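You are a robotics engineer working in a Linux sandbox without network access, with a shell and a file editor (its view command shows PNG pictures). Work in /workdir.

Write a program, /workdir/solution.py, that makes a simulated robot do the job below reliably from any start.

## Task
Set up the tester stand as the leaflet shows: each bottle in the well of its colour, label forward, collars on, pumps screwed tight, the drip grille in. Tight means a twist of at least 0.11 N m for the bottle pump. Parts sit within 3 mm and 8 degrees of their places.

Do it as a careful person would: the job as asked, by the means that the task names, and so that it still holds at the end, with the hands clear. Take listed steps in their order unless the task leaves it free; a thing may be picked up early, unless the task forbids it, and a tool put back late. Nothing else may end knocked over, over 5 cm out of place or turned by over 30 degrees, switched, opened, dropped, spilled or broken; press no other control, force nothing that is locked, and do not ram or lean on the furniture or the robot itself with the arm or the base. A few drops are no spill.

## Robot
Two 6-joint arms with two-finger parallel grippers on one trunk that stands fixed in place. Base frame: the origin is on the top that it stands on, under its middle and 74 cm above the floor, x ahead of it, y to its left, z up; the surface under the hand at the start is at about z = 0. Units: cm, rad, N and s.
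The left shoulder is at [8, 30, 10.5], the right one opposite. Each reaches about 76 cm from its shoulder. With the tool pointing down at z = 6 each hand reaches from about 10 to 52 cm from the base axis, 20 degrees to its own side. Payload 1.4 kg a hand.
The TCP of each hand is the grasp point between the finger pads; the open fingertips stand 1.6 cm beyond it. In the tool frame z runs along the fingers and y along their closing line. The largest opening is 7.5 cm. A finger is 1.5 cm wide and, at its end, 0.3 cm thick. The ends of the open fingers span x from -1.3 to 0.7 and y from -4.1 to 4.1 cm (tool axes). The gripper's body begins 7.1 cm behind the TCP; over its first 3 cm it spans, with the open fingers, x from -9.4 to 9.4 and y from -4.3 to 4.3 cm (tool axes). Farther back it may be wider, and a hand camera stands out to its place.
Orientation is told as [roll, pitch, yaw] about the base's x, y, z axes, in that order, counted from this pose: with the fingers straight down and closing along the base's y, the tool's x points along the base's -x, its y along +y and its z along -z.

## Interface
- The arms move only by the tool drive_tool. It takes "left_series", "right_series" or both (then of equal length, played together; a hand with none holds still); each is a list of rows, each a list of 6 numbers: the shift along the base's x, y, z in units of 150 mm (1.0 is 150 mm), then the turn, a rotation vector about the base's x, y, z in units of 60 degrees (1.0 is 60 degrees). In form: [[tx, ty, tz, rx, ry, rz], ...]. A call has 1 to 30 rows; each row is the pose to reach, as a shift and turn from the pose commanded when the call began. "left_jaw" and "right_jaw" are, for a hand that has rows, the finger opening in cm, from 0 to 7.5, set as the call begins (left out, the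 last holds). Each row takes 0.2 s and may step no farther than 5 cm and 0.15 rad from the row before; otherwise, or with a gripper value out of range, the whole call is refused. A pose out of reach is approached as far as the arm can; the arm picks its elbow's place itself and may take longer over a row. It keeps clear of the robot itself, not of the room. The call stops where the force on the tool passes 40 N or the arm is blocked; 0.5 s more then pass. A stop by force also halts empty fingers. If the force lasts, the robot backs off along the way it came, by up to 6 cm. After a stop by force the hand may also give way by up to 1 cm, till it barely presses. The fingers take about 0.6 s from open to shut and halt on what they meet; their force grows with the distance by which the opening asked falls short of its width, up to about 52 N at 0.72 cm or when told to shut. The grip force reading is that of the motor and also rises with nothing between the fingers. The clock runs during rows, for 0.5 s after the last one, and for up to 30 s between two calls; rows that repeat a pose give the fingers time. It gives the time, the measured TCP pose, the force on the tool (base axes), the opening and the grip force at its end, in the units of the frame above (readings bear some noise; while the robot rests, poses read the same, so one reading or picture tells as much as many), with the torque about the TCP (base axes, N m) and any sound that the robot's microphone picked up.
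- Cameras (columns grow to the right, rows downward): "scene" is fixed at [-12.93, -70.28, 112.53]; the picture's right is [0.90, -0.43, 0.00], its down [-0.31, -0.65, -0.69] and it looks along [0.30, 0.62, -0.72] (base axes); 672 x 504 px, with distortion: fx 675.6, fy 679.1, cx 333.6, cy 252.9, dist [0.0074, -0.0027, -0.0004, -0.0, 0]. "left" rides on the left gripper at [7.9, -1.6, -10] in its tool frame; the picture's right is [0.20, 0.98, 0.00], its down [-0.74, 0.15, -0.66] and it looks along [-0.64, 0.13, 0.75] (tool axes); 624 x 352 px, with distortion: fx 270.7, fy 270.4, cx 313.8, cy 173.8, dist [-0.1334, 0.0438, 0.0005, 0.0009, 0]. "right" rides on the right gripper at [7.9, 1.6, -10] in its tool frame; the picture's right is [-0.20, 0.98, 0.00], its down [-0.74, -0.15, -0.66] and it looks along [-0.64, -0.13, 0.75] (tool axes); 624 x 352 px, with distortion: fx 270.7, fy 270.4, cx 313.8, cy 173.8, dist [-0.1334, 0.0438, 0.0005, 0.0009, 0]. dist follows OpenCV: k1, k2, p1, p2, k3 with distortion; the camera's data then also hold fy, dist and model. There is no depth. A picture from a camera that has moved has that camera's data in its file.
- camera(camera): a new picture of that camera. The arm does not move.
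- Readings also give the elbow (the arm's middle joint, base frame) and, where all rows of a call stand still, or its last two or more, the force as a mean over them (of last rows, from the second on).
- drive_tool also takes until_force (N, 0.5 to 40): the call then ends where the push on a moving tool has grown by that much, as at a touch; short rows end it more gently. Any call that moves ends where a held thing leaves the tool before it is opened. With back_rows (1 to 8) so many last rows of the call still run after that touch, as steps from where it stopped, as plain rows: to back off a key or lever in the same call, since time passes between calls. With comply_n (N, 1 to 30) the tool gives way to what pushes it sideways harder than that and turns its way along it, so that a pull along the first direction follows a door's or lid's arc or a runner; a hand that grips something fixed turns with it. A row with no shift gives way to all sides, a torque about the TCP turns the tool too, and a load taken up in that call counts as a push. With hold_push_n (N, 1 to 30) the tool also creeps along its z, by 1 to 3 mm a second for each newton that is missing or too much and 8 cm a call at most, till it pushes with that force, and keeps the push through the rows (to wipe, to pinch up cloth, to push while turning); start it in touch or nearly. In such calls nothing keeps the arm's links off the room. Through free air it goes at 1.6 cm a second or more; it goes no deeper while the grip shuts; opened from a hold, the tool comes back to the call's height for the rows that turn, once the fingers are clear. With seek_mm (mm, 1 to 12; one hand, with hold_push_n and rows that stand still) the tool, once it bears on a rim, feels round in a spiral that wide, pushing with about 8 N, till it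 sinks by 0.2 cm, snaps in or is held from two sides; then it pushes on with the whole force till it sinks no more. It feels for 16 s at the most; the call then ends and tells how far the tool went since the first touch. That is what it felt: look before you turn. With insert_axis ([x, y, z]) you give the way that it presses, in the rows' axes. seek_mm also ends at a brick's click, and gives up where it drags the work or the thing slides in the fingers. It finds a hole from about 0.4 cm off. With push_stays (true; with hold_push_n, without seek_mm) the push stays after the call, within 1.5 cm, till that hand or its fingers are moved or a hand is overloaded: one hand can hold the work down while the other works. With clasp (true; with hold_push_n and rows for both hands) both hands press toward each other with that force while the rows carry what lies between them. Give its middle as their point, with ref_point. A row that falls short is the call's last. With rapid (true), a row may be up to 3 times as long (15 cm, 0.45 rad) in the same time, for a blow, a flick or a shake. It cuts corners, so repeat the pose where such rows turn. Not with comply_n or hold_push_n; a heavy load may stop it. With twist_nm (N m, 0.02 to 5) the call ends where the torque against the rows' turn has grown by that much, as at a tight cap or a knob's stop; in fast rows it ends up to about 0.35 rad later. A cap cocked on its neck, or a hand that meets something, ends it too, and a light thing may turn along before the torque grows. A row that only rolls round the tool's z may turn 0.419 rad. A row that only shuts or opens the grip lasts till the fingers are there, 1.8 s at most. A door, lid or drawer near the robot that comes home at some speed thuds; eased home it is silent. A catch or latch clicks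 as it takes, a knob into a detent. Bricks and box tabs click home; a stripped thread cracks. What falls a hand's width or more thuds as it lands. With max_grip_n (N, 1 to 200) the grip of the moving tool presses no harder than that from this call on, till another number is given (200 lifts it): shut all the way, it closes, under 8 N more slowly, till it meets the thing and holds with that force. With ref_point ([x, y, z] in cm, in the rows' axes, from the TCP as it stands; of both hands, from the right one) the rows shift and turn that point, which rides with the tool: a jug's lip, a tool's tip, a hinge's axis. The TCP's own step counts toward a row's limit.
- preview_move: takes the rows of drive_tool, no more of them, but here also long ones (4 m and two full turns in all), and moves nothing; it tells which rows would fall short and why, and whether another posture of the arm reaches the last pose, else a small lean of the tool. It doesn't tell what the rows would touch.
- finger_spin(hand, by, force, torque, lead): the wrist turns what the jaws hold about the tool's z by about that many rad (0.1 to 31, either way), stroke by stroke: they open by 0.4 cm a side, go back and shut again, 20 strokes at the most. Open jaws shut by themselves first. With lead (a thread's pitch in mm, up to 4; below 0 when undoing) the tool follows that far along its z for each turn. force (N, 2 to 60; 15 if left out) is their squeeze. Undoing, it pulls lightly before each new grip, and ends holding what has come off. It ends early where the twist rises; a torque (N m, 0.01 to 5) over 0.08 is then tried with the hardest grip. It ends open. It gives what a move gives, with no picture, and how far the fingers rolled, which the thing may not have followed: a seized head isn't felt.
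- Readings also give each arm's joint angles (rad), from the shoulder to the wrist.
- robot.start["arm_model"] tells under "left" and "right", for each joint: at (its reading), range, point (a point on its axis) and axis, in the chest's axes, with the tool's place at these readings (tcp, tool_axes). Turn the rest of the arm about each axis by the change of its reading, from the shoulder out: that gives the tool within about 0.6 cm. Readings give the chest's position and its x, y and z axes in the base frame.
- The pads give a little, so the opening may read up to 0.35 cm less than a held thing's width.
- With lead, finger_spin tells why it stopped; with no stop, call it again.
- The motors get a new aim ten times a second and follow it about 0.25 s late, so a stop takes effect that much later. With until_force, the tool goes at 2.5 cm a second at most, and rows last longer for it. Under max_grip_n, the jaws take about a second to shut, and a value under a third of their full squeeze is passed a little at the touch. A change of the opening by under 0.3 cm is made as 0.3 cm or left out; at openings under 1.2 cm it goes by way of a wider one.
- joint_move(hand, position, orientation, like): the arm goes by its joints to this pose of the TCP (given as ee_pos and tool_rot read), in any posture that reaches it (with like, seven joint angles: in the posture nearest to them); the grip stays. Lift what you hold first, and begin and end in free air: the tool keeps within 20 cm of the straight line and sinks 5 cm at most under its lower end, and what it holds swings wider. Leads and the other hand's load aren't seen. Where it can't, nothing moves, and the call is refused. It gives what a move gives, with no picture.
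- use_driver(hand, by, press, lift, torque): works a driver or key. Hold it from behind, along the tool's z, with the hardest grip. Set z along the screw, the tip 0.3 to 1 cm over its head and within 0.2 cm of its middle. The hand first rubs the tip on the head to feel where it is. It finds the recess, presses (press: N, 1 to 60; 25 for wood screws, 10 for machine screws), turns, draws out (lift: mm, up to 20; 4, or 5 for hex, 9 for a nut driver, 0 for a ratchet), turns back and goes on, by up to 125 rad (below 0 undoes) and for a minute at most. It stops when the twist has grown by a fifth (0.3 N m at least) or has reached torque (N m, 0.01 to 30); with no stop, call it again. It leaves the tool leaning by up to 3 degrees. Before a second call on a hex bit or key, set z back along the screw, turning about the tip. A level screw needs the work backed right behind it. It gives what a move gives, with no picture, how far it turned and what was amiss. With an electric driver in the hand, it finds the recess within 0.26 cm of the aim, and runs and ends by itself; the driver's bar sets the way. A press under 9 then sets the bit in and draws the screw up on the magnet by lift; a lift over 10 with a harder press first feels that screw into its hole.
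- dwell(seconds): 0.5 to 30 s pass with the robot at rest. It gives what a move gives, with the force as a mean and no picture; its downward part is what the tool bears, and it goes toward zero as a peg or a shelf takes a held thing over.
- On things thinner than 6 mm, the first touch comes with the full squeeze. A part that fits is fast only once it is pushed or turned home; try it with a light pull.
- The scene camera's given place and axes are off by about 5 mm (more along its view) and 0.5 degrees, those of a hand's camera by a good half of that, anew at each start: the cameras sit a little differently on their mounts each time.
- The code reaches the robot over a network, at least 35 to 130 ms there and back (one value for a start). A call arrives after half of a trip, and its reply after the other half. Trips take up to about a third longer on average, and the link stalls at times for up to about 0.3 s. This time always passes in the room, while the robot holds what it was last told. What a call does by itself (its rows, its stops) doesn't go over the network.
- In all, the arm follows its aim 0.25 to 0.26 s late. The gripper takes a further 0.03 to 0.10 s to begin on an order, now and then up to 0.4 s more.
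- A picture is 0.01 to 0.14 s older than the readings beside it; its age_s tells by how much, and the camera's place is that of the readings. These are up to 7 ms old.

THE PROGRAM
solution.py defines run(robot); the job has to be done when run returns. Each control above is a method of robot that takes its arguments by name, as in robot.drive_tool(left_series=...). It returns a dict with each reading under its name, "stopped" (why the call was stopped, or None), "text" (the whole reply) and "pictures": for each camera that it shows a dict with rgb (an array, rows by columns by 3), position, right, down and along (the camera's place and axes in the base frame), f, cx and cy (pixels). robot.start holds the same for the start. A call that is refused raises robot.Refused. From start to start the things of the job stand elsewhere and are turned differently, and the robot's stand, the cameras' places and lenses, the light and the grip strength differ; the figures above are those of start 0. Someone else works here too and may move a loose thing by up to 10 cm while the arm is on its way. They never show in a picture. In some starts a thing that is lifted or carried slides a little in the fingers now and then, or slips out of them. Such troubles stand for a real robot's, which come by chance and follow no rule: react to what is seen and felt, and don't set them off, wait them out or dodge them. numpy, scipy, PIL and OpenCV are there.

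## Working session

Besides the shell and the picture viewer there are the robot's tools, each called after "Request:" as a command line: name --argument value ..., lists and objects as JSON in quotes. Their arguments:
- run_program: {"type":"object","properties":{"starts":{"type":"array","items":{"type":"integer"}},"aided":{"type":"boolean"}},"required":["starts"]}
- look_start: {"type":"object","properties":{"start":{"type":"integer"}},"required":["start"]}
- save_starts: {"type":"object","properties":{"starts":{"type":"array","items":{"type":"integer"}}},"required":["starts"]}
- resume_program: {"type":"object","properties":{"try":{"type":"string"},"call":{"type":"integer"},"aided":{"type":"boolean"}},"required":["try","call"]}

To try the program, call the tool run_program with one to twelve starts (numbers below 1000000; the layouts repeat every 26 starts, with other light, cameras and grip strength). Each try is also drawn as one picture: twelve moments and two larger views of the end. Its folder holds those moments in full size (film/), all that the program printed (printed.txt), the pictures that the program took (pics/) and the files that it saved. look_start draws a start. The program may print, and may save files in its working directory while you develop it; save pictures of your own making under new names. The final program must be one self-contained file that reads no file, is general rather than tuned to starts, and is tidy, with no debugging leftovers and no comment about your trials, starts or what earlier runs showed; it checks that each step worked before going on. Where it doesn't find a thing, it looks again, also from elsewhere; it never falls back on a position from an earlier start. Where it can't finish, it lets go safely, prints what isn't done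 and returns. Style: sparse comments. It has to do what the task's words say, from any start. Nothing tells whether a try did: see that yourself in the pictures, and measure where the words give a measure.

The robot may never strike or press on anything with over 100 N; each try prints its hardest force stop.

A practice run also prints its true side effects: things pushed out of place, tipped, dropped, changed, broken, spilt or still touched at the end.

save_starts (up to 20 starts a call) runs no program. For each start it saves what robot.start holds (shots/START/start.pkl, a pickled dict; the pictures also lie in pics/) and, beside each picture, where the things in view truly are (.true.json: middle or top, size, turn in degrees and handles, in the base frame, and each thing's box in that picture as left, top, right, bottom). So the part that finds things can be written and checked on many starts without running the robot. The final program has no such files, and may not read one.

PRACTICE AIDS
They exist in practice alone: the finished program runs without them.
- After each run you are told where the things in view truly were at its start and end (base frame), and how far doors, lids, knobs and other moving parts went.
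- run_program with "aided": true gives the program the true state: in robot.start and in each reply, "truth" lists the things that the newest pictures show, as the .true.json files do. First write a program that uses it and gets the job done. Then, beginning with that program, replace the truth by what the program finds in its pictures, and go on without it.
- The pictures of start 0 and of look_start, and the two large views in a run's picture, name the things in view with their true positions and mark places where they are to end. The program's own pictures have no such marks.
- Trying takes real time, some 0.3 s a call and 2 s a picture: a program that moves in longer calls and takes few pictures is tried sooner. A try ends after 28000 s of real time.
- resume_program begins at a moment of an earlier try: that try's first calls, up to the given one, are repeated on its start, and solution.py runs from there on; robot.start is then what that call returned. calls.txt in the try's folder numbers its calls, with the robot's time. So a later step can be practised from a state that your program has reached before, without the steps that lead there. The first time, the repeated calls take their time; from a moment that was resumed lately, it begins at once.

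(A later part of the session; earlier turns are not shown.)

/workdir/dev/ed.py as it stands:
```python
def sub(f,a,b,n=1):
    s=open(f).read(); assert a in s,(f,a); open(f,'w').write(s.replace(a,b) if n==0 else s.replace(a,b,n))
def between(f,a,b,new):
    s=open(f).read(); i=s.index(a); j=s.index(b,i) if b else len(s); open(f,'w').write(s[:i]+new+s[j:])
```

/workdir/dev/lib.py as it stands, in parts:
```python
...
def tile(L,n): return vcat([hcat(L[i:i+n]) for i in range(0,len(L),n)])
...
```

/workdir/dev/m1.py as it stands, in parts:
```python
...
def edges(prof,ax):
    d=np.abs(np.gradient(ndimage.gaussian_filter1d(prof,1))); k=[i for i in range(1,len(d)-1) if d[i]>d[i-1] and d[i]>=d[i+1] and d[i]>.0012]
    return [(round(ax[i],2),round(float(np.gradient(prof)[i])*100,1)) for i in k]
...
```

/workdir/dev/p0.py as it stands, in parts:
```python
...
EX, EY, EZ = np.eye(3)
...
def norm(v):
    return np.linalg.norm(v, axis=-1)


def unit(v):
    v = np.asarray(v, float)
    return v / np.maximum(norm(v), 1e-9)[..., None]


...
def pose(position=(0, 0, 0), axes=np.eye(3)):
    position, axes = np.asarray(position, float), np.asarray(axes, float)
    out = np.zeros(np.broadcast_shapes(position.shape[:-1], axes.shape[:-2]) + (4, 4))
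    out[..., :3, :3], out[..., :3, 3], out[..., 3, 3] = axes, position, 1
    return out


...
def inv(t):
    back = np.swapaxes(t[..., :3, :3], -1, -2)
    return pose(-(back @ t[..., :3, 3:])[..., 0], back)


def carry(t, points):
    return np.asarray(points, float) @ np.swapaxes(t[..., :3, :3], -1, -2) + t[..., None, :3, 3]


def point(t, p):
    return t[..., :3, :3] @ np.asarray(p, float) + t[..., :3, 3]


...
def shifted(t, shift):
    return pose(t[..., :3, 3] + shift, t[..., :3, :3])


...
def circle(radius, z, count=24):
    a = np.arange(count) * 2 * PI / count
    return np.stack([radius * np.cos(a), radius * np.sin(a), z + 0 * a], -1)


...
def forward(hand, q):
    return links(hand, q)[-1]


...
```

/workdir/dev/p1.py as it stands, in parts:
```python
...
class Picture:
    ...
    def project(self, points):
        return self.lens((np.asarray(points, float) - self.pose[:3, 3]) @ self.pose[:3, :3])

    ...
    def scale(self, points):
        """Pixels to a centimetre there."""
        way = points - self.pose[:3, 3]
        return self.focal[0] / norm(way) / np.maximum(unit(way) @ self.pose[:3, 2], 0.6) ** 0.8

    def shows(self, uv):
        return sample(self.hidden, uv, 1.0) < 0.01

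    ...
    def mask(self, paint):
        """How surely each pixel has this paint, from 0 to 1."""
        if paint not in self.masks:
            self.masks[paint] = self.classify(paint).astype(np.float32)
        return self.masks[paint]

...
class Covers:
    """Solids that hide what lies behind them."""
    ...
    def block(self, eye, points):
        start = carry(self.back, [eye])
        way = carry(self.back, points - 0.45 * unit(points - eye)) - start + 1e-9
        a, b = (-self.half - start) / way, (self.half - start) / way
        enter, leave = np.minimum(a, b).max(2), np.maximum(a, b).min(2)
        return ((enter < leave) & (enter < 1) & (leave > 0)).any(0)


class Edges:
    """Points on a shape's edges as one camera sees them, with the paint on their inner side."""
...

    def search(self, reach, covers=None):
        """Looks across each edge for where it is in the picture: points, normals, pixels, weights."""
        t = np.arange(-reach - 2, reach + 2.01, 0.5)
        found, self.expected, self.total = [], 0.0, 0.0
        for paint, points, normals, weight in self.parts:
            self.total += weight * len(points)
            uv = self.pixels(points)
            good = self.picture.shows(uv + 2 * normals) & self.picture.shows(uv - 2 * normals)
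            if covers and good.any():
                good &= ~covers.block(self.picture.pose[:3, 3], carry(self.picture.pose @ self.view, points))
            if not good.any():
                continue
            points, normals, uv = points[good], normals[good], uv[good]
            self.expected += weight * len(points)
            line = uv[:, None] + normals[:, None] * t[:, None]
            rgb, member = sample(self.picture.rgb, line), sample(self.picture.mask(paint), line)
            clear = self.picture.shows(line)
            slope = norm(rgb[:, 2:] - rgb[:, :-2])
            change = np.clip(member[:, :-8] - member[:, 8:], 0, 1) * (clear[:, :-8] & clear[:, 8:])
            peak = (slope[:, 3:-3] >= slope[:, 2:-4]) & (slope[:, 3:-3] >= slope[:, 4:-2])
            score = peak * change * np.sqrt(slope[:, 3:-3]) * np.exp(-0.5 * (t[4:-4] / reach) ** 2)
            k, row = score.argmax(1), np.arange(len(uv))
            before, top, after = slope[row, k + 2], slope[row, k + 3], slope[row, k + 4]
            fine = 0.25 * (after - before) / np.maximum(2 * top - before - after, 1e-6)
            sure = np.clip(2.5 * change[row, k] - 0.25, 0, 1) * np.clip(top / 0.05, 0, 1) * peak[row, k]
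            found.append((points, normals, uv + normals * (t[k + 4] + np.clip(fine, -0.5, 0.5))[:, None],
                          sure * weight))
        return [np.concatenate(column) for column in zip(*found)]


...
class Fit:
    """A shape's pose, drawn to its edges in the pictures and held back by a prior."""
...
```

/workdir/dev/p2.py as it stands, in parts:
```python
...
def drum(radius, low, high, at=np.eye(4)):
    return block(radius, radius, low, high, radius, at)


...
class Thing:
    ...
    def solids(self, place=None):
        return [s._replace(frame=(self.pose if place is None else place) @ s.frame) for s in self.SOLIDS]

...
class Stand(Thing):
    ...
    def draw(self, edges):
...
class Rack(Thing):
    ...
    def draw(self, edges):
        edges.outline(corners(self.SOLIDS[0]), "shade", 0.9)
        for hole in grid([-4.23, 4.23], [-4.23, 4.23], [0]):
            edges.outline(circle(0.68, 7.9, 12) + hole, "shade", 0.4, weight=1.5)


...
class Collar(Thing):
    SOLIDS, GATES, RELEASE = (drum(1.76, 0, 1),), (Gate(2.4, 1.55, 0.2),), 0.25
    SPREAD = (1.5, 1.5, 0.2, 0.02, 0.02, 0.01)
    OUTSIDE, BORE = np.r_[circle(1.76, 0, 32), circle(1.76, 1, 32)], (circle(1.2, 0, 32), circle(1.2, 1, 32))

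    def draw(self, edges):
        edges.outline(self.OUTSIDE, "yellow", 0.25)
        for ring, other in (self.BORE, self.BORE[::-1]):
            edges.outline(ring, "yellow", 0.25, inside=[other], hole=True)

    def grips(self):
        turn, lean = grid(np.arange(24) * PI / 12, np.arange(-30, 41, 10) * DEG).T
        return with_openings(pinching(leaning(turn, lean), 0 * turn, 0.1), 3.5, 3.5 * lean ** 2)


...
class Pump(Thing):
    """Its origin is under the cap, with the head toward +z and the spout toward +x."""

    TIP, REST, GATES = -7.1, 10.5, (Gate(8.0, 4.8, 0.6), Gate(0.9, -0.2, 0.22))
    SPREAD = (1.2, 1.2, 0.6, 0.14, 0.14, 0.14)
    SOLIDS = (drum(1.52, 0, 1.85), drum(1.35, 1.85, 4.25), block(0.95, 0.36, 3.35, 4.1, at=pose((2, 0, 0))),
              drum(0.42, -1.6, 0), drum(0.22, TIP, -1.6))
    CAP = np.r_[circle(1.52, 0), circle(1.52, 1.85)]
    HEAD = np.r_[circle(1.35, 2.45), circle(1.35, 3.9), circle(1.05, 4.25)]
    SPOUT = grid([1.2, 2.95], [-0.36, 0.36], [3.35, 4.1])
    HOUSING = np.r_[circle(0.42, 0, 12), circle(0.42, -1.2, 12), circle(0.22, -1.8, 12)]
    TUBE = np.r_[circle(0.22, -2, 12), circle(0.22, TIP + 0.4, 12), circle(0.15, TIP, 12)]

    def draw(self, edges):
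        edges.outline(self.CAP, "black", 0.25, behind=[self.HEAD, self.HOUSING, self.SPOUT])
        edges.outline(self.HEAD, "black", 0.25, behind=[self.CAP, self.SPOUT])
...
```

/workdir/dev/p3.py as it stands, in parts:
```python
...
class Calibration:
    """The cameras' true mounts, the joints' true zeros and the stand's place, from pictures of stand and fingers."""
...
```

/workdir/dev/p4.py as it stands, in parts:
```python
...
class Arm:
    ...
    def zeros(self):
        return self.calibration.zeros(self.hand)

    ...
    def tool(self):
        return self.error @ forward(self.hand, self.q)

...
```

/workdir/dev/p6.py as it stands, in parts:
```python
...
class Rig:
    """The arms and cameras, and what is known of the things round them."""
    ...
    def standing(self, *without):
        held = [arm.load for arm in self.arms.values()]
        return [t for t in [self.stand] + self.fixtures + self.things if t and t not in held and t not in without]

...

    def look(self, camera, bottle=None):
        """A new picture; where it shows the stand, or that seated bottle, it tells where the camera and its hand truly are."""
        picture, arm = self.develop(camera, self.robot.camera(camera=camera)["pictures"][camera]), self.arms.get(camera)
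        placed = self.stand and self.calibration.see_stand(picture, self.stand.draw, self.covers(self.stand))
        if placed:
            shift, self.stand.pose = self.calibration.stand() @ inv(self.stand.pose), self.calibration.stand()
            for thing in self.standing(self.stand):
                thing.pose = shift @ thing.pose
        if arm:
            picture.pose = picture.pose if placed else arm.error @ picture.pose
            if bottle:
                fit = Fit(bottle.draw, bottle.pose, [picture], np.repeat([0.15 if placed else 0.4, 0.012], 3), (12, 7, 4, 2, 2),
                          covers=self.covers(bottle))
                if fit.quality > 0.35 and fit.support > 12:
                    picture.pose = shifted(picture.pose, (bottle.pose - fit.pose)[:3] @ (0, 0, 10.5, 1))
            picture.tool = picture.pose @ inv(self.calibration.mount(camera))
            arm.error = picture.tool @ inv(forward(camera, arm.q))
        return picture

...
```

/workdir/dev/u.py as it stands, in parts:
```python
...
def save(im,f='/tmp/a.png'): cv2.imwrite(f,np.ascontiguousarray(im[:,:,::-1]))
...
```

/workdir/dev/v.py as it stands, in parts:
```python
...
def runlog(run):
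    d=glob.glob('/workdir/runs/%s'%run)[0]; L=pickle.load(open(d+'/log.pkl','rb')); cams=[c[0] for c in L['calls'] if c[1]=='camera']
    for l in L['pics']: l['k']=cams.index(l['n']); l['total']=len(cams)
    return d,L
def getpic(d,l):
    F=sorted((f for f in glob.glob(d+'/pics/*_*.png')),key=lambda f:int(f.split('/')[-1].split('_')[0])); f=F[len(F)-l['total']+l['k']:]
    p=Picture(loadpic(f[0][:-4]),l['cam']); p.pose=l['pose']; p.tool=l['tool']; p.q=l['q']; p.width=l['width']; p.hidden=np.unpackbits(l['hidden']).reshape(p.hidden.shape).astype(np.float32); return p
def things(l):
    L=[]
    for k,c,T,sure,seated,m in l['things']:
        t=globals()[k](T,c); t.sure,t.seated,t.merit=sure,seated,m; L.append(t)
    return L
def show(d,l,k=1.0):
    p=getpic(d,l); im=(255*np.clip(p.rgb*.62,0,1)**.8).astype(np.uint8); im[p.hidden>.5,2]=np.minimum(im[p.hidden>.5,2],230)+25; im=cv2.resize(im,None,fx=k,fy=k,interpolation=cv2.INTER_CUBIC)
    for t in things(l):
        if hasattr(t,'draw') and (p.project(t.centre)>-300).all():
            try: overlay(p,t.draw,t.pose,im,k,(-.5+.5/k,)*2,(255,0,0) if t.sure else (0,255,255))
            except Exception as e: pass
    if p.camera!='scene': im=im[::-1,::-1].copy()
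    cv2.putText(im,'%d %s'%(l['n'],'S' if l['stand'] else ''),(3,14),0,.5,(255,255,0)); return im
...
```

```bash
cd /workdir/dev; cat lib.py ed.py tr.py; tail -40 ../runs/013_start4/printed.txt; python v.py 013_start4 .85 84 86 88 90 94 97
```

```text
from u import *
import glob,time
for _f in sorted(glob.glob('/workdir/dev/p[0-9a-c].py')): exec(compile(open(_f).read(),_f,'exec'))
def rd(o,h): return pose(o[h+'_ee_pos'],Rotation.from_euler('xyz',o[h+'_tool_rot']).as_matrix()@TOOL_DOWN)
def overlay(pic,draw,T,im=None,k=1,box=(0,0),col=(255,0,0)):
    e=Edges(pic,inv(pic.pose)@T); draw(e)
    for _,P,_,_ in e.parts:
        for p in e.pixels(P): cv2.circle(im,(int(round((p[0]-box[0])*k)),int(round((p[1]-box[1])*k))),1 if k>2.5 else 0,col,-1)
    return im
def crop(pic,P,r,k,items=(),gain=1.3,flip=True):
    c=pic.project([P])[0].round().astype(int); box=(c[0]-r,c[1]-r,c[0]+r,c[1]+r); im=zoom(pic.raw,box,k,0,gain)
    for d,T in items: overlay(pic,d,T,im,k,box)
    return im[::-1,::-1].copy() if flip and pic.raw.shape[0]==352 else im
def tile(L,n): return vcat([hcat(L[i:i+n]) for i in range(0,len(L),n)])
def unpack(d):
    p=Picture.__new__(Picture); p.__dict__.update(d); p.masks={}; return p
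def shapefit(make,p0,insts,spread,steps=None,iters=4):
    """insts: list of [T, pics]"""
    K=list(p0); x=np.array([p0[k] for k in K],float)
    for it in range(iters):
        H=np.eye(len(K))/.3**2; g=np.zeros(len(K)); Q=[]
        for I in insts:
            draw=make(dict(zip(K,x))); f=Fit(draw,I[0],I[1],spread,(4,3,2,2) if it else (8,5,3,2)); I[0]=f.pose; Q.append(f.quality)
            Hn=np.zeros((len(K)+6,)*2); gn=np.zeros(len(K)+6)
            for pic in I[1]:
                def pts(xx,T):
                    e=Edges(pic,inv(pic.pose)@T); make(dict(zip(K,xx)))(e); return e
                e=pts(x,I[0]); F=e.search(3)
                if not F: continue
                P,N,U,w=F; uv=e.pixels(P); r=np.sum((uv-U)*N,1); J=[]
                for k in range(len(K)):
                    e2=pts(x+.02*np.eye(len(K))[k],I[0]); P2=np.concatenate([a[1] for a in e2.parts]); N2=np.concatenate([a[2] for a in e2.parts]); u2=e2.pixels(P2)
                    j=(norm(P[:,None]-P2)+(N@N2.T<.9)*9).argmin(1); J.append(np.clip(np.sum((u2[j]-uv)*unit(N+N2[j]),1)/.02,-30,30)*(norm(P-P2[j])<.3))
                for k in range(6): J.append(np.sum((pic.project(carry(displaced(I[0],1e-3*np.eye(6)[k]),P))-uv)*N,1)/1e-3)
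                J=np.array(J).T; W=w/(1+(r/.8)**2); Hn+=J.T@(J*W[:,None]); gn+=J.T@(W*r)
            n=len(K); Hn[n:,n:]+=np.diag(np.array(spread,float)**-2); A=Hn[:n,n:]@np.linalg.inv(Hn[n:,n:]); H+=Hn[:n,:n]-A@Hn[n:,:n]; g+=gn[:n]-A@gn[n:]
        x=x-np.linalg.solve(H,g)
    print({k:round(float(v),3) for k,v in zip(K,x)},'sd',np.sqrt(np.diag(np.linalg.inv(H))),'q',np.round(Q,2))
    return dict(zip(K,x))
def near_pics(P,c,n,h):
    L=[p for p in P if p.camera==h and p.shows(p.project(c+grid([-2,2],[-2,2],[0]))).all()]
    return sorted(L,key=lambda p:norm(p.pose[:3,3]-c))[:n]
def sub(f,a,b,n=1):
    s=open(f).read(); assert a in s,(f,a); open(f,'w').write(s.replace(a,b) if n==0 else s.replace(a,b,n))
def between(f,a,b,new):
    s=open(f).read(); i=s.index(a); j=s.index(b,i) if b else len(s); open(f,'w').write(s[:i]+new+s[j:])
from lib import *
def truth(start):
    D={}
    for f in sorted(glob.glob('/workdir/shots/%d/pics/*.true.json'%(start%26))):
        for t in json.load(open(f))['things']: D[(t['name'],tuple(t['centre']))]=t
    return list(D.values())
KN={'Bottle':'tester bottle','Collar':'collar','Pump':'pump','Grille':'grille','Stand':'stand','Leaflet':'leaflet','Rack':'rack'}
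def compare(things,start):
    T=truth(start)
    for k,c,P,sure in things:
        C=[t for t in T if KN.get(k,'zz') in t['name']]
        if not C: continue
        t=min(C,key=lambda t:norm(np.array(t['centre'][:2])-P[:2,3]))
        if k=='Pump': ctr=point(P,(.73,0,-1.45)); print(k,sure,(ctr-t['centre']).round(1),'tilt %.0f/%d'%(angle_between(P[:3,2],EZ)/DEG,t['tilt']))
        else: print(k,c,sure,(P[:2,3]-t['centre'][:2]).round(2),'z %.2f'%(P[2,3]-t['foot_top_z'][0]),'yaw %.1f'%(wrap(yaw_of(P)-t['yaw']*DEG)/DEG) if k!='Collar' else '')
if __name__=='__main__':
    import sys
    d=pickle.load(open(glob.glob('/workdir/runs/%s/s0.pkl'%sys.argv[1])[0],'rb'))
    compare([(k,v['colour'],v['pose'],v['sure']) for k,v in d['things']],int(sys.argv[2]))
#57 PICK collar right cost 4.3 lean -10 open 5.9 FINAL [ 24. -10.   1.] t 136
#65   held w 3.38 q 0.72 (0.02 0.01 0.01|0.0 0.0 -0.2)
#65 PUT collar right cost 0.7 lean -10 open 5.8 FINAL t 149
#81   hover (-0.08 -0.07 0.08|-0.2 0.1 -0.1) S err (-0.28 0.01 -0.07|-0.1 0.0 -0.1)
#82   sink 1.6 True (0.03 -0.05 1.54|-0.0 -0.2 -0.0) [0.2, -0.3, 0.5]
#83   sink 0.2 True (-0.01 0.04 0.18|0.0 -0.1 -0.1) [-0.8, 1.9, 1.9]
#86   CONFIRM collar True q 0.91 [-0.05 -0.01  0.28] dz 0.37
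#86 PICK pump right cost 3.5 lean 64 open 5.4 FINAL [ 16. -56.   2.] t 174
#94   load True q 0.58 (0.21 -0.58 -0.15|-14.5 -4.4 14.4)
#94   held w 3.10 q 0.58 (-0.25 0.22 -0.26|13.4 14.9 5.9)
#94 PUT pump right cost 0.2 lean 49 open 5.5 FINAL t 186
#97   load False q 0.58 (0.00 0.00 0.00|0.0 0.0 0.0)
#99   load False q 0.58 (0.00 0.00 0.00|0.0 0.0 0.0)
#99 TROUBLE the pump is not seen in the hand
#99 PUT pump right cost 0.2 lean 49 open 5.5 FINAL t 196
#101   load False q 0.58 (0.00 0.00 0.00|0.0 0.0 0.0)
#103   load False q 0.58 (0.00 0.00 0.00|0.0 0.0 0.0)
#103 TROUBLE the pump is not seen in the hand
#103 PUT pump right cost 0.2 lean 49 open 5.5 FINAL t 199
#105   load False q 0.58 (0.00 0.00 0.00|0.0 0.0 0.0)
#107   load False q 0.58 (0.00 0.00 0.00|0.0 0.0 0.0)
#107 TROUBLE the pump is not seen in the hand
#107 PUT pump right cost 0.2 lean 49 open 5.5 FINAL t 202
#109   load False q 0.58 (0.00 0.00 0.00|0.0 0.0 0.0)
#111   load False q 0.58 (0.00 0.00 0.00|0.0 0.0 0.0)
#111 TROUBLE the pump is not seen in the hand
#111 PUT pump right cost 0.2 lean 49 open 5.5 FINAL t 205
#113   load False q 0.58 (0.00 0.00 0.00|0.0 0.0 0.0)
#115   load False q 0.58 (0.00 0.00 0.00|0.0 0.0 0.0)
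#115 TROUBLE the pump is not seen in the hand
#115 PUT pump right cost 0.2 lean 49 open 5.5 FINAL t 208
#117   load False q 0.58 (0.00 0.00 0.00|0.0 0.0 0.0)
#119   load False q 0.58 (0.00 0.00 0.00|0.0 0.0 0.0)
#119 TROUBLE the pump is not seen in the hand
Traceback (most recent call last):
  File "solution.py", line 2283, in run
    p=r.seated(Pump)[0]; B=r.seated(Bottle)[0]
      ~~~~~~~~~~~~~~^^^
IndexError: list index out of range
```

View /workdir/start0/pics/000_scene.png

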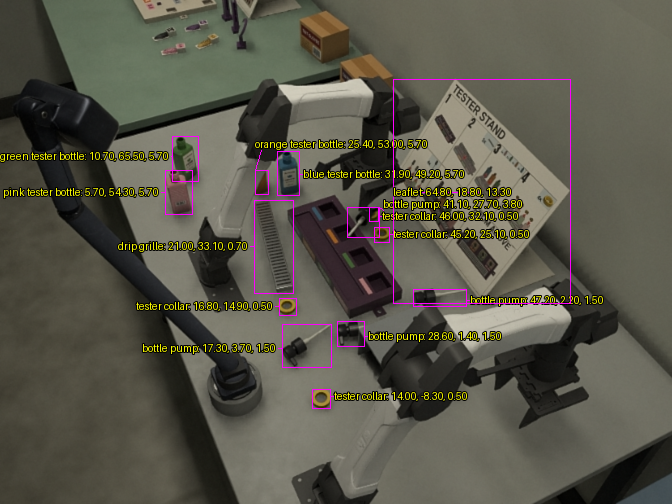

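```bash
cd /workdir/dev; python v.py 013_start4 1.2 88 90 94 97
```

```text
(no output)
```

View /tmp/a.png

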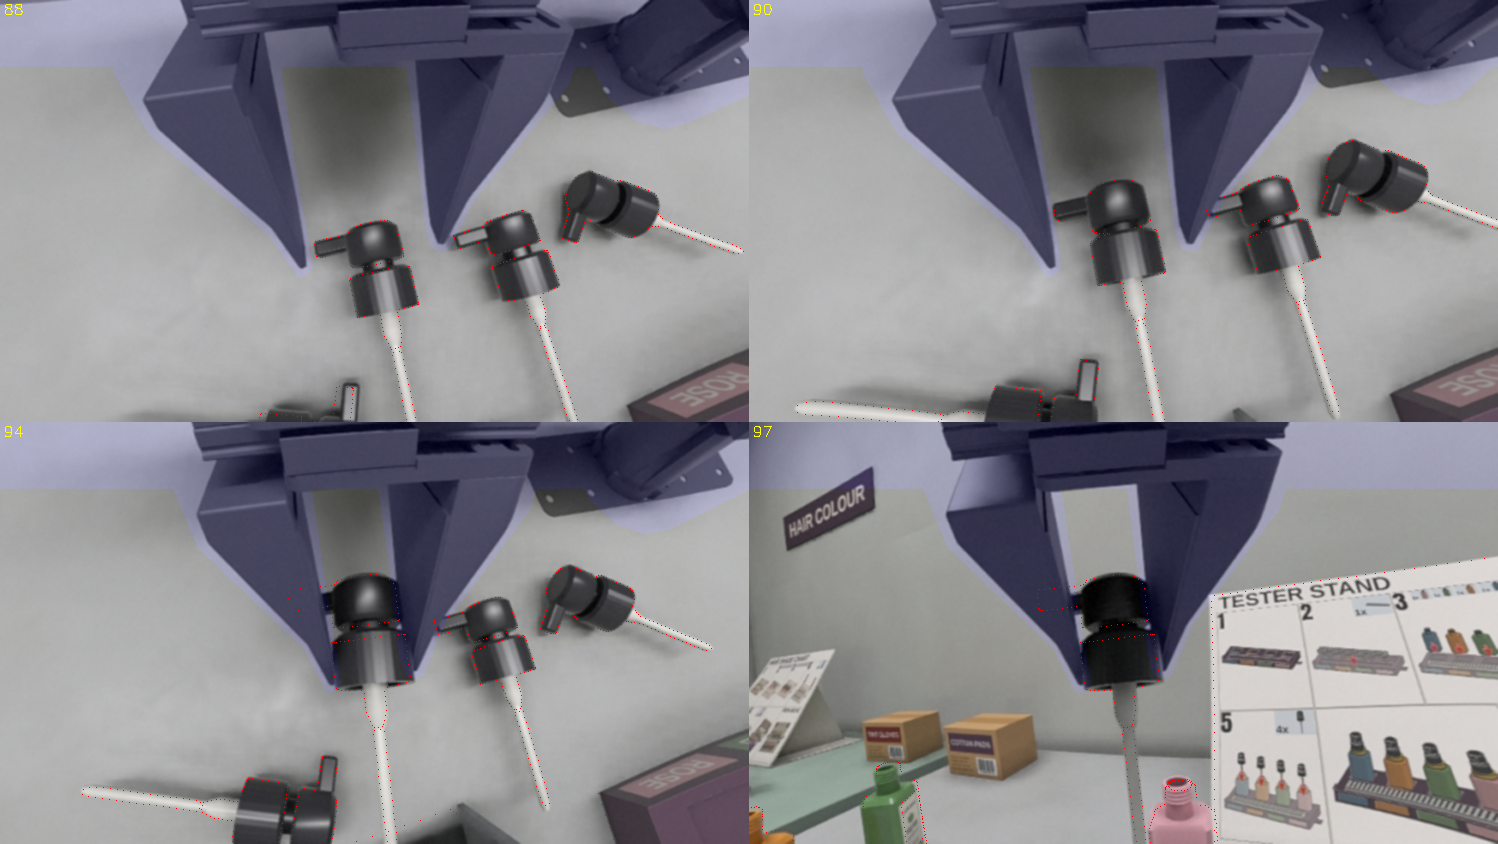

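```bash
cd /workdir/dev; cat > b7.py <<'E'
from v import *
import sys
out=[]
for run,ns in (('013_start4',(94,97)),('012_start1',None),('012_start4',None)):
    d,L=runlog(run); k=0
    for l in L['pics']:
        if not l['grip'] or (ns and l['n'] not in ns): continue
        G=list(l['grip'].values())[0]; Ts=things(l); B=min(Ts[4:],key=lambda t:norm((t.pose-l['tool']@G)[:3,3]))
        if not isinstance(B,Pump): continue
        k+=1
        if not ns and k%4!=2: continue
        p=getpic(d,l); B.seated=False; B.pose=l['tool']@G
        e=Edges(p,inv(p.pose)@B.pose); B.draw(e); parts=e.parts; s=''
        for part in parts:
            e.parts=[part]; F=e.search(3)
            s+=' %s %.0f/%.0f'%(part[0][:3],F[3].sum() if F else 0,e.expected)
        print(run,l['n'],s)
        im=show(d,l,1.0)[:,190:470]; m=(255*p.mask('slender'))[::-1,::-1][:,190:470].astype(np.uint8)
        cv2.putText(im,'%d'%l['n'],(3,14),0,.5,(255,255,0)); out.append(im)
save(tile(out[:15],5))
E
python b7.py; sed -n '/PICK pump/,$p' ../runs/012_start1/printed.txt | cut -c1-120
```

```text
013_start4 94  bla 3/12 bla 5/16 bla 0/0 whi 1/30 whi 9/19
013_start4 97  bla 13/25 bla 15/26 bla 0/1 sle 22/36 sle 7/19
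012_start1 350  bla 8/9 bla 14/15 bla 0/0 sle 7/30 sle 8/16
012_start1 363  bla 10/10 bla 11/13 bla 0/0 sle 7/30 sle 4/18
012_start1 378  bla 5/9 bla 14/15 bla 0/0 sle 3/27 sle 0/12
012_start1 401  bla 11/11 bla 16/16 bla 0/0 sle 11/29 sle 9/15
012_start1 414  bla 5/11 bla 15/16 bla 0/0 sle 0/29 sle 0/15
012_start1 428  bla 5/11 bla 16/16 bla 0/0 sle 3/29 sle 3/15
012_start1 444  bla 5/11 bla 16/16 bla 0/0 sle 4/29 sle 1/15
012_start1 467  bla 7/12 bla 16/16 bla 0/0 sle 2/28 sle 5/15
012_start1 485  bla 6/11 bla 16/16 bla 0/0 sle 1/29 sle 4/15
012_start1 500  bla 4/12 bla 16/16 bla 0/0 sle 6/28 sle 1/15
012_start1 521  bla 5/11 bla 16/16 bla 0/0 sle 5/29 sle 0/14
012_start4 340  bla 10/10 bla 14/16 bla 0/0 sle 18/30 sle 10/20
012_start4 352  bla 10/11 bla 13/14 bla 0/0 sle 0/30 sle 0/20
012_start4 373  bla 11/12 bla 12/13 bla 0/0 sle 26/28 sle 8/17
012_start4 390  bla 6/10 bla 13/13 bla 0/0 sle 7/28 sle 0/17
#339 PICK pump left cost 3.8 lean 82 open 5.4 FINAL [19. 15.  2.] t 609
#348   held w 2.99 q 0.72 (0.02 -0.02 0.13|0.6 0.5 0.1)
#348 PUT pump left cost 0.3 lean 82 open 5.4 FINAL t 626
#350   load True q 0.42 (-0.07 -0.33 -0.08|-9.5 -1.7 -15.3)
#350 TROUBLE the pump has slid in the fingers
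#350 PUT pump left cost 0.2 lean 72 open 5.4 FINAL t 631
#352   load True q 0.38 (0.14 0.11 0.01|1.9 -2.1 -0.2)
#354   hover (0.16 0.14 -0.01|0.5 -0.4 -0.0)  err (-0.00 0.00 0.00|0.0 -0.0 -0.0)
#356   sink 4.8 False (0.01 -0.07 6.44|-0.6 -0.1 -0.0) [-1.2, -0.1, 2.5]
#358   hover (-0.08 -0.10 0.26|-0.7 0.6 -0.0)  err (-0.00 0.00 0.00|-0.0 0.0 -0.0)
#361   sink 4.8 False (-0.00 -0.37 6.34|-3.1 0.7 0.7) [-1.5, 0.7, 5.1]
#363   load True q 0.46 (-0.40 0.54 0.11|12.7 8.6 -1.1)
#368   hover (0.18 0.02 -0.08|0.6 -0.1 0.0)  err (-0.00 0.00 0.00|-0.0 0.0 -0.0)
#369   sink 4.8 False (0.07 -0.04 7.82|-0.9 0.3 0.5) [0.1, 0.6, 2.3]
#373   hover (0.05 0.09 0.01|0.2 -0.1 -0.0)  err (-0.00 0.00 0.00|0.0 0.0 0.0)
#376   sink 4.8 True (0.04 0.07 4.71|0.1 -0.0 -0.1) [0.5, 0.5, 1.4]
#383   hover (-0.02 0.04 -0.06|0.3 0.4 0.0)  err (0.15 -0.11 -0.07|-0.0 0.0 0.0)
#384   sink -0.2 True (0.10 0.06 0.16|-0.9 0.4 0.7) [0.5, 0.2, 1.3]
#387   CONFIRM pump True q 0.91 [-0.34  0.05 -0.2 ] dz 0.29
#387 PICK pump right cost 4.1 lean 82 open 5.4 FINAL [19. -3.  2.] t 668
#397   held w 2.99 q 0.79 (-0.04 -0.04 -0.01|-1.3 -1.0 0.1)
#397 PUT pump right cost 0.3 lean 83 open 5.4 FINAL t 689
#401   hover (0.20 -0.03 -0.27|-0.0 -0.2 0.0)  err (0.00 -0.00 -0.00|-0.0 -0.0 0.0)
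#402   sink 4.8 False (0.20 -0.21 7.92|-0.6 -1.5 -0.3) [-1.0, 0.5, 2.4]
#406   hover (-0.04 -0.15 -0.19|1.1 -0.0 0.0)  err (0.00 0.00 -0.00|-0.0 -0.0 -0.0)
#409   sink 4.8 True (-0.14 -0.06 4.11|0.3 0.9 -0.3) [0.1, 0.3, 0.1]
#417   hover (-0.00 0.13 -0.16|-0.2 -0.2 0.0)  err (0.16 0.14 -0.48|0.0 -0.0 -0.0)
#418   sink -0.2 False (0.27 0.09 0.65|-0.5 -1.6 0.1) [-1.9, -1.7, 3.4]
#428   hover (0.02 0.08 -0.15|-0.1 -0.2 -0.0)  err (0.33 0.17 -0.67|0.0 -0.0 -0.0)
#429   sink -0.2 False (0.23 0.13 0.51|-0.2 -0.9 0.5) [-2.8, -1.3, 3.0]
#441   hover (0.09 0.06 -0.26|-0.0 -0.2 0.0)  err (0.16 0.20 -0.69|0.0 -0.0 -0.0)
#442   sink -0.2 False (0.13 0.08 0.74|-0.4 -0.5 0.2) [-4.4, -2.0, 2.7]
#463   hover (0.08 -0.09 0.23|0.0 -0.3 -0.1)  err (0.11 -0.17 -0.06|0.0 -0.0 -0.0)
#465   sink -0.2 False (0.01 -0.16 0.51|-0.3 -1.0 -0.2) [0.0, 0.5, 2.3]
#477   hover (-0.01 0.10 -0.14|-0.1 -0.2 -0.0)  err (0.16 -0.29 -0.06|0.0 -0.0 -0.0)
#478   sink -0.2 False (0.11 -0.14 0.60|-0.4 -1.4 -0.0) [-1.2, -1.6, 2.0]
#492   hover (0.06 0.09 -0.31|0.0 0.3 0.0)  err (0.11 0.08 -0.32|0.0 -0.0 -0.0)
#493   sink -0.2 False (0.29 0.03 0.59|-0.2 -0.5 0.2) [-1.2, 0.0, 2.3]
#513   hover (0.04 0.10 -0.05|0.0 -0.0 0.0)  err (0.41 0.01 -0.76|0.0 -0.0 0.0)
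#514   sink -0.2 False (0.22 0.10 1.05|-0.9 -1.7 -0.3) [-7.6, -4.2, 4.7]
#516   load True q 0.91 (-0.00 -0.07 0.16|3.0 0.7 1.5)
#532   hover (-0.05 -0.04 -0.03|0.1 0.1 0.0)  err (-0.06 -0.28 0.20|0.0 -0.0 0.0)
#533   sink -0.2 True (-0.09 -0.15 0.11|-0.1 -0.2 -0.3) [0.1, -0.5, 1.9]
#536   CONFIRM pump True q 0.91 [-0.27 -0.05 -0.14] dz 0.21
```

View /tmp/a.png

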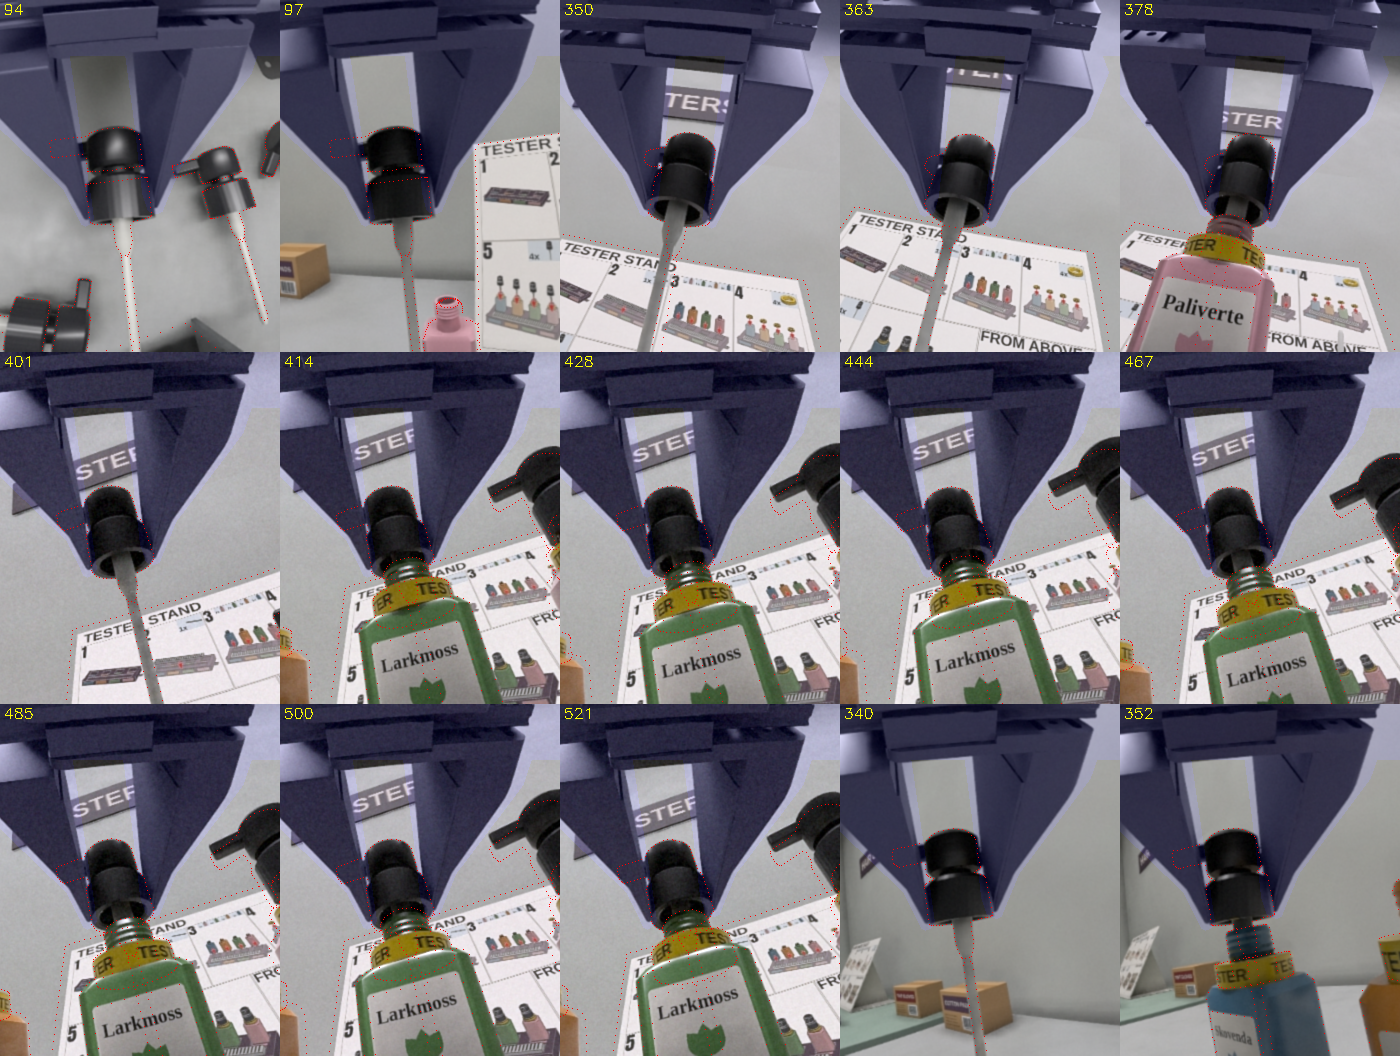

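```bash
cd /workdir/dev; cat > b8.py <<'E'
from v import *
d,L=runlog('012_start4')
l=L['pics'][-1]
for t in l['truth']: print({k:v for k,v in t.items() if k not in('box',)})
print(things(l)[0].pose)
E
python b8.py | cut -c1-260; grep CONFIRM ../runs/012_start*/printed.txt | cut -d: -f2
```

```text
{'name': 'blue tester bottle', 'centre': [36.4, -14.6, 6.5], 'size': [4.6, 3.6, 11.4], 'yaw': -90.0, 'tilt': 0, 'foot_top_z': [0.8, 12.2]}
{'name': 'tester collar', 'centre': [36.7, -31.1, 10.3], 'size': [3.6, 3.4, 1.0], 'yaw': -55.0, 'tilt': 0, 'foot_top_z': [9.8, 10.8]}
{'name': 'orange tester bottle', 'centre': [36.5, -22.9, 6.5], 'size': [4.6, 3.6, 11.4], 'yaw': -90.0, 'tilt': 0, 'foot_top_z': [0.8, 12.2]}
{'name': 'tester collar', 'centre': [36.4, -14.6, 10.3], 'size': [3.6, 3.4, 1.0], 'yaw': -91.0, 'tilt': 0, 'foot_top_z': [9.8, 10.8]}
{'name': 'green tester bottle', 'centre': [36.6, -31.0, 6.5], 'size': [4.6, 3.6, 11.4], 'yaw': -90.0, 'tilt': 0, 'foot_top_z': [0.8, 12.2]}
{'name': 'tester collar', 'centre': [36.5, -22.9, 10.3], 'size': [3.6, 3.4, 1.0], 'yaw': 98.0, 'tilt': 0, 'foot_top_z': [9.8, 10.8]}
{'name': 'pink tester bottle', 'centre': [36.5, -39.3, 6.5], 'size': [4.6, 3.6, 11.4], 'yaw': -88.0, 'tilt': 0, 'foot_top_z': [0.8, 12.2]}
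{'name': 'drip grille', 'centre': [30.1, -27.0, 3.3], 'size': [28.0, 3.6, 1.4], 'yaw': -90.0, 'tilt': 0, 'foot_top_z': [2.6, 4.0]}
{'name': 'bottle pump', 'centre': [35.9, -14.1, 9.9], 'size': [3.1, 4.6, 11.4], 'yaw': -134.0, 'tilt': 0, 'foot_top_z': [4.2, 15.7]}
{'name': 'bottle pump', 'centre': [20.4, -63.9, 1.5], 'size': [3.1, 4.6, 11.4], 'yaw': 147.0, 'tilt': 93, 'foot_top_z': [-0.9, 3.8]}
{'name': 'bottle pump', 'centre': [36.1, -22.2, 9.9], 'size': [3.1, 4.6, 11.4], 'yaw': -149.0, 'tilt': 0, 'foot_top_z': [4.2, 15.7]}
{'name': 'bottle pump', 'centre': [20.5, -48.8, 1.5], 'size': [3.1, 4.6, 11.4], 'yaw': -103.0, 'tilt': 93, 'foot_top_z': [-0.9, 3.8]}
{'name': 'leaflet', 'centre': [64.2, -35.6, 13.3], 'size': [42.0, 19.3, 26.5], 'yaw': -90.0, 'tilt': 0, 'foot_top_z': [0.0, 26.5]}
{'name': 'small mirror', 'centre': [45.5, 67.8, 4.7], 'size': [5.8, 4.1, 9.4], 'yaw': -110.0, 'tilt': 0, 'foot_top_z': [0.0, 9.4]}
{'name': 'grooved post', 'centre': [47.0, 78.0, 5.2], 'size': [3.0, 3.0, 10.4], 'yaw': -98.0, 'tilt': 0, 'foot_top_z': [0.0, 10.4]}
[[ -0.014   1.      0.     32.818]
 [ -1.     -0.014   0.    -27.383]
 [  0.      0.      1.      0.   ]
 [  0.      0.      0.      1.   ]]
#78   CONFIRM grille True q 0.93 [-0.08  0.08  0.09] dz 0.13
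#102   CONFIRM blue bottle True q 0.80 [ 0.08 -0.01 -0.06] dz 0.09
#122   CONFIRM green bottle True q 0.87 [ 0.14 -0.07 -0.09] dz 0.11
#154   CONFIRM pink bottle True q 0.87 [-0.02  0.05  0.05] dz 0.10
#180   CONFIRM orange bottle True q 0.86 [-0.03 -0.    0.  ] dz 0.05
#203   CONFIRM collar True q 0.70 [ 0.   -0.09  0.07] dz 0.13
#229   CONFIRM collar False q 0.87 [-0.02  0.    0.38] dz 0.46
#250   CONFIRM collar True q 0.84 [-0.23 -0.04  0.25] dz 0.28
#283   CONFIRM collar True q 0.98 [-0.27 -0.    0.28] dz 0.35
#328   CONFIRM collar True q 0.84 [-0.27 -0.04  0.27] dz 0.32
#387   CONFIRM pump True q 0.91 [-0.34  0.05 -0.2 ] dz 0.29
#536   CONFIRM pump True q 0.91 [-0.27 -0.05 -0.14] dz 0.21
#65   CONFIRM grille True q 0.92 [-0.1  -0.04  0.07] dz 0.10
#87   CONFIRM blue bottle True q 0.81 [ 0.24  0.01 -0.23] dz 0.35
#124   CONFIRM pink bottle True q 0.76 [0.08 0.38 0.08] dz 0.10
#145   CONFIRM green bottle True q 0.87 [ 0.14  0.09 -0.02] dz 0.06
#192   CONFIRM orange bottle True q 0.83 [-0.32  0.26  0.34] dz 0.39
#228   CONFIRM collar False q 0.90 [0.01 0.1  0.43] dz 0.49
#259   CONFIRM collar True q 0.95 [-0.26  0.    0.31] dz 0.39
#281   CONFIRM collar True q 0.86 [-0.27  0.03  0.25] dz 0.32
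#303   CONFIRM collar True q 0.87 [-0.01 -0.03  0.39] dz 0.44
#327   CONFIRM collar True q 0.93 [-0.06 -0.04  0.29] dz 0.32
#362   CONFIRM pump True q 0.75 [-0.02  0.02  0.04] dz 0.04
#395   CONFIRM pump True q 0.88 [-0.17 -0.13  0.04] dz 0.09
```

```bash
cd /workdir/dev; cat > b8.py <<'E'
from v import *
import sys
# seated things against the stand alone, in pictures that show the stand well
R={}
for run in ('012_start1','012_start4'):
    d,L=runlog(run)
    for l in L['pics']:
        if l['cam']=='scene' or not l['stand'] or l['grip']: continue
        Ts=things(l); S=Ts[0]; S.colours=['tag']*4
        if not any(t.seated for t in Ts[4:] if not isinstance(t,Grille)): continue
        p=getpic(d,l); cov=lambda *w:Covers([s for t in Ts if t.sure and t not in w for s in t.solids()])
        f=Fit(S.draw,S.pose,[p],(.4,.4,.4,.012,.012,.012),(8,4,2,2),covers=cov(S))
        sd=np.sqrt(np.diag(f.covariance))
        if f.support<70: continue
        for t in Ts[4:]:
            if t.seated and p.scale(t.centre)>11 and not isinstance(t,Grille):
                T=f.pose@inv(S.pose)@t.pose
                g=Fit(t.draw,T,[p],(.4,.4,.4,.003,.003,.03),(6,4,2,2),covers=cov(t))
                if g.quality>.55 and g.share>.4:
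                    way=T[:3,3]-p.pose[:3,3]; o=(g.pose-T)[:3,3]
                    R.setdefault(type(t).__name__,[]).append(np.r_[o@S.pose[:3,:3],100*o@unit(way)/norm(way),norm(way),g.quality])
np.set_printoptions(precision=2,suppress=True)
for k,v in R.items(): print(k,len(v),np.median(v,0),np.std(v,0))
E
python b8.py
```

```text
Bottle 14 [ 0.02  0.01 -0.06  0.25 26.09  0.78] [0.12 0.09 0.09 0.63 3.27 0.1 ]
Collar 6 [-0.   -0.15  0.16 -1.09 19.96  0.82] [0.07 0.1  0.07 0.63 2.53 0.09]
```

```bash
cd /workdir/dev; python - <<'E'
from ed import *
sub('p1.py','''    def search(self, reach, covers=None):''','''    def include(self, draw, place, weight, visible):
        """The edges of another shape that stands at that place, as far as visible(eye, points) lets them through."""
        other = Edges(self.picture, self.view @ place)
        draw(other)
        for paint, points, normals, own in other.parts:
            good = visible(self.eye, carry(place, points))
            self.parts.append((paint, carry(place, points)[good], normals[good], own * weight))

    def search(self, reach, covers=None):''')
sub('p2.py','(drum(1.76, 0, 1),)','(drum(1.8, 0, 1),)')
sub('p2.py','circle(1.76, 0, 32), circle(1.76, 1, 32)','circle(1.79, 0, 32), circle(1.79, 1, 32)')
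sub('p2.py','CAP = np.r_[circle(1.52, 0), circle(1.52, 1.85)]','CAP = np.r_[circle(1.54, 0), circle(1.54, 1.85)]')
between('p6.py','''            if bottle:
                fit = Fit(bottle.draw''','''            picture.tool = picture.pose @''','''            if bottle:
                picture.pose = shifted(picture.pose, -self.offset_of(bottle, picture, 0.15 if placed else 0.35))
''')
sub('p6.py','''    def look(self, camera, bottle=None):''','''    def offset_of(self, bottle, picture, spread):
        """How far off its place a seated bottle's neck seems in the picture, going by its neighbours and the collars too."""
        parts = [(part, self.covers(part)) for part in self.standing()
                 if part.seated and isinstance(part, (Bottle, Collar)) and picture.shows(picture.project(carry(part.pose, part.skin))).any()]
        neck = bottle.pose @ pose(10.5 * EZ)

        def draw(edges):
            for part, covers in parts:
                edges.include(part.draw, inv(neck) @ part.pose, 1.0 if part is bottle else 0.4,
                              lambda eye, points: ~covers.block(point(neck, eye), carry(neck, points)))

        best = None
        for start in shifted(neck, np.outer([0, 1, -1], 1.2 * spread * EZ)):
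            fit = Fit(draw, start, [picture], np.repeat([spread, 0.005], 3), (9, 5, 3, 2, 2), neck)
            best = fit if best is None or fit.support > 1.05 * best.support else best
            if best.quality > 0.7:
                break
        return (best.pose - neck)[:3, 3] * (best.quality > 0.35 and best.support > 12)

    def look(self, camera, bottle=None):''')
E
cat > b9.py <<'E'
from v import *
import sys,types,time
np.set_printoptions(precision=2,suppress=True)
out=[]
for run in ('012_start1','012_start4'):
    d,L=runlog(run)
    for l in L['pics']:
        if l['cam']=='scene' or l['n']<335: continue
        Ts=things(l); p=getpic(d,l); cal=Calibration({}); cal.x=l['x']
        mount=inv(l['tool'])@l['pose']; tool=forward(l['cam'],l['q']+cal.zeros(l['cam']))
        H=[]
        if l['grip']:
            G=list(l['grip'].values())[0]; H=[min(Ts[4:],key=lambda t:norm((t.pose-l['tool']@G)[:3,3]))]; H[0].pose=tool@G; H[0].seated=False
        B=min([t for t in Ts if isinstance(t,Bottle)],key=lambda t:norm((t.pose-tool)[:2,3]))
        if norm((B.pose-tool)[:2,3])>7 or tool[2,3]>18: continue
        r=types.SimpleNamespace(covers=lambda *w:Covers([s for t in Ts if t.sure and t not in w for s in t.solids()]),standing=lambda:[t for t in Ts if t not in H])
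        old=(l['tool']-tool)[:3,3]; p.pose=tool@mount; t0=time.time(); o=Rig.offset_of(r,B,p,.35)
        print(l['n'],'S' if l['stand'] else ' ','old',old,'new',-o,'%.2f'%(time.time()-t0))
        if l['n'] in(378,414,428,444,500,352,387,536): l['pose']=shifted(p.pose,-o); out.append(show(d,l,1.1))
save(tile(out[:8],2))
E
python b9.py
```

```text
378   old [ 0.06 -0.2  -0.06] new [ 0.15 -0.19  0.02] 0.12
383   old [-0.08 -0.12 -0.14] new [ 0.1  -0.11 -0.02] 0.15
387   old [ 0.02 -0.04 -0.06] new [ 0.16 -0.08  0.11] 0.20
411   old [-0.18 -0.08 -0.04] new [ 0.16 -0.06  0.11] 0.43
414   old [-0.29  0.   -0.13] new [-0.04  0.03 -0.01] 0.32
417   old [-0.51  0.01 -0.1 ] new [-0.02  0.11  0.07] 0.39
420   old [-0.66 -0.07 -0.21] new [-0.02  0.08  0.01] 0.38
425   old [-0.66 -0.01 -0.25] new [-0.05 -0.03 -0.01] 0.31
428   old [-0.72 -0.02 -0.25] new [-0.05  0.15  0.  ] 0.30
431   old [-0.72  0.02 -0.08] new [-0.16 -0.03 -0.02] 0.34
436   old [-0.72  0.02 -0.03] new [-0.11 -0.03  0.11] 0.34
441   old [-0.73  0.01 -0.08] new [-0.06 -0.01  0.09] 0.42
444   old [-0.8  -0.02 -0.31] new [-0.19 -0.05 -0.04] 0.44
449   old [-0.43 -0.08 -0.17] new [ 0.23 -0.12  0.08] 0.37
454   old [-0.25 -0.15  0.01] new [ 0.35 -0.17  0.15] 0.31
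459   old [-0.03 -0.18 -0.1 ] new [ 0.3  -0.14  0.07] 0.37
467   old [ 0.09 -0.19 -0.13] new [ 0.29 -0.16 -0.01] 0.38
472   old [ 0.03 -0.17 -0.09] new [ 0.26 -0.14  0.06] 0.34
477   old [-0.   -0.3  -0.16] new [ 0.22 -0.26 -0.02] 0.36
480   old [-0.07 -0.31 -0.16] new [ 0.04 -0.29 -0.07] 0.32
485   old [-0.14 -0.12 -0.1 ] new [ 0.04 -0.09  0.01] 0.36
487   old [-0.28 -0.06 -0.12] new [-0.08 -0.03  0.  ] 0.42
492   old [-0.34 -0.01 -0.07] new [0.01 0.   0.09] 0.44
495   old [-0.44  0.02 -0.13] new [-0.18  0.03  0.02] 0.31
500   old [-0.56 -0.05 -0.24] new [ 0.07  0.11 -0.  ] 0.39
504   old [-0.73 -0.07 -0.18] new [-0.03  0.12 -0.04] 0.32
509   old [-0.77 -0.2  -0.32] new [0.01 0.05 0.02] 0.41
516   old [-0.8  -0.35 -0.36] new [-0.02 -0.05 -0.01] 0.33
521   old [-0.34 -0.12 -0.08] new [ 0.26 -0.01 -0.  ] 0.31
525   old [ 0.06 -0.17 -0.  ] new [ 0.28 -0.14  0.16] 0.36
528   old [ 0.27 -0.21  0.05] new [ 0.4  -0.2   0.17] 0.14
536   old [ 0.13 -0.1  -0.07] new [ 0.29 -0.08  0.08] 0.15
349   old [-0.    0.    0.03] new [-0.01  0.    0.04] 0.25
352   old [-0.01 -0.04 -0.09] new [-0.02 -0.04 -0.09] 0.23
354   old [ 0.   -0.13  0.01] new [ 0.   -0.12  0.01] 0.23
357   old [ 0.05 -0.13 -0.01] new [ 0.04 -0.13 -0.01] 0.25
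362   old [ 0.11  0.1  -0.05] new [ 0.03 -0.   -0.01] 0.19
380   old [-0.02 -0.05  0.03] new [0.04 0.01 0.05] 0.28
385   old [-0.03 -0.08  0.02] new [ 0.02 -0.04  0.04] 0.34
390   old [-0.   -0.09  0.02] new [ 0.04 -0.05  0.04] 0.32
395   old [ 0.04 -0.09  0.07] new [ 0.11 -0.03  0.1 ] 0.12
```

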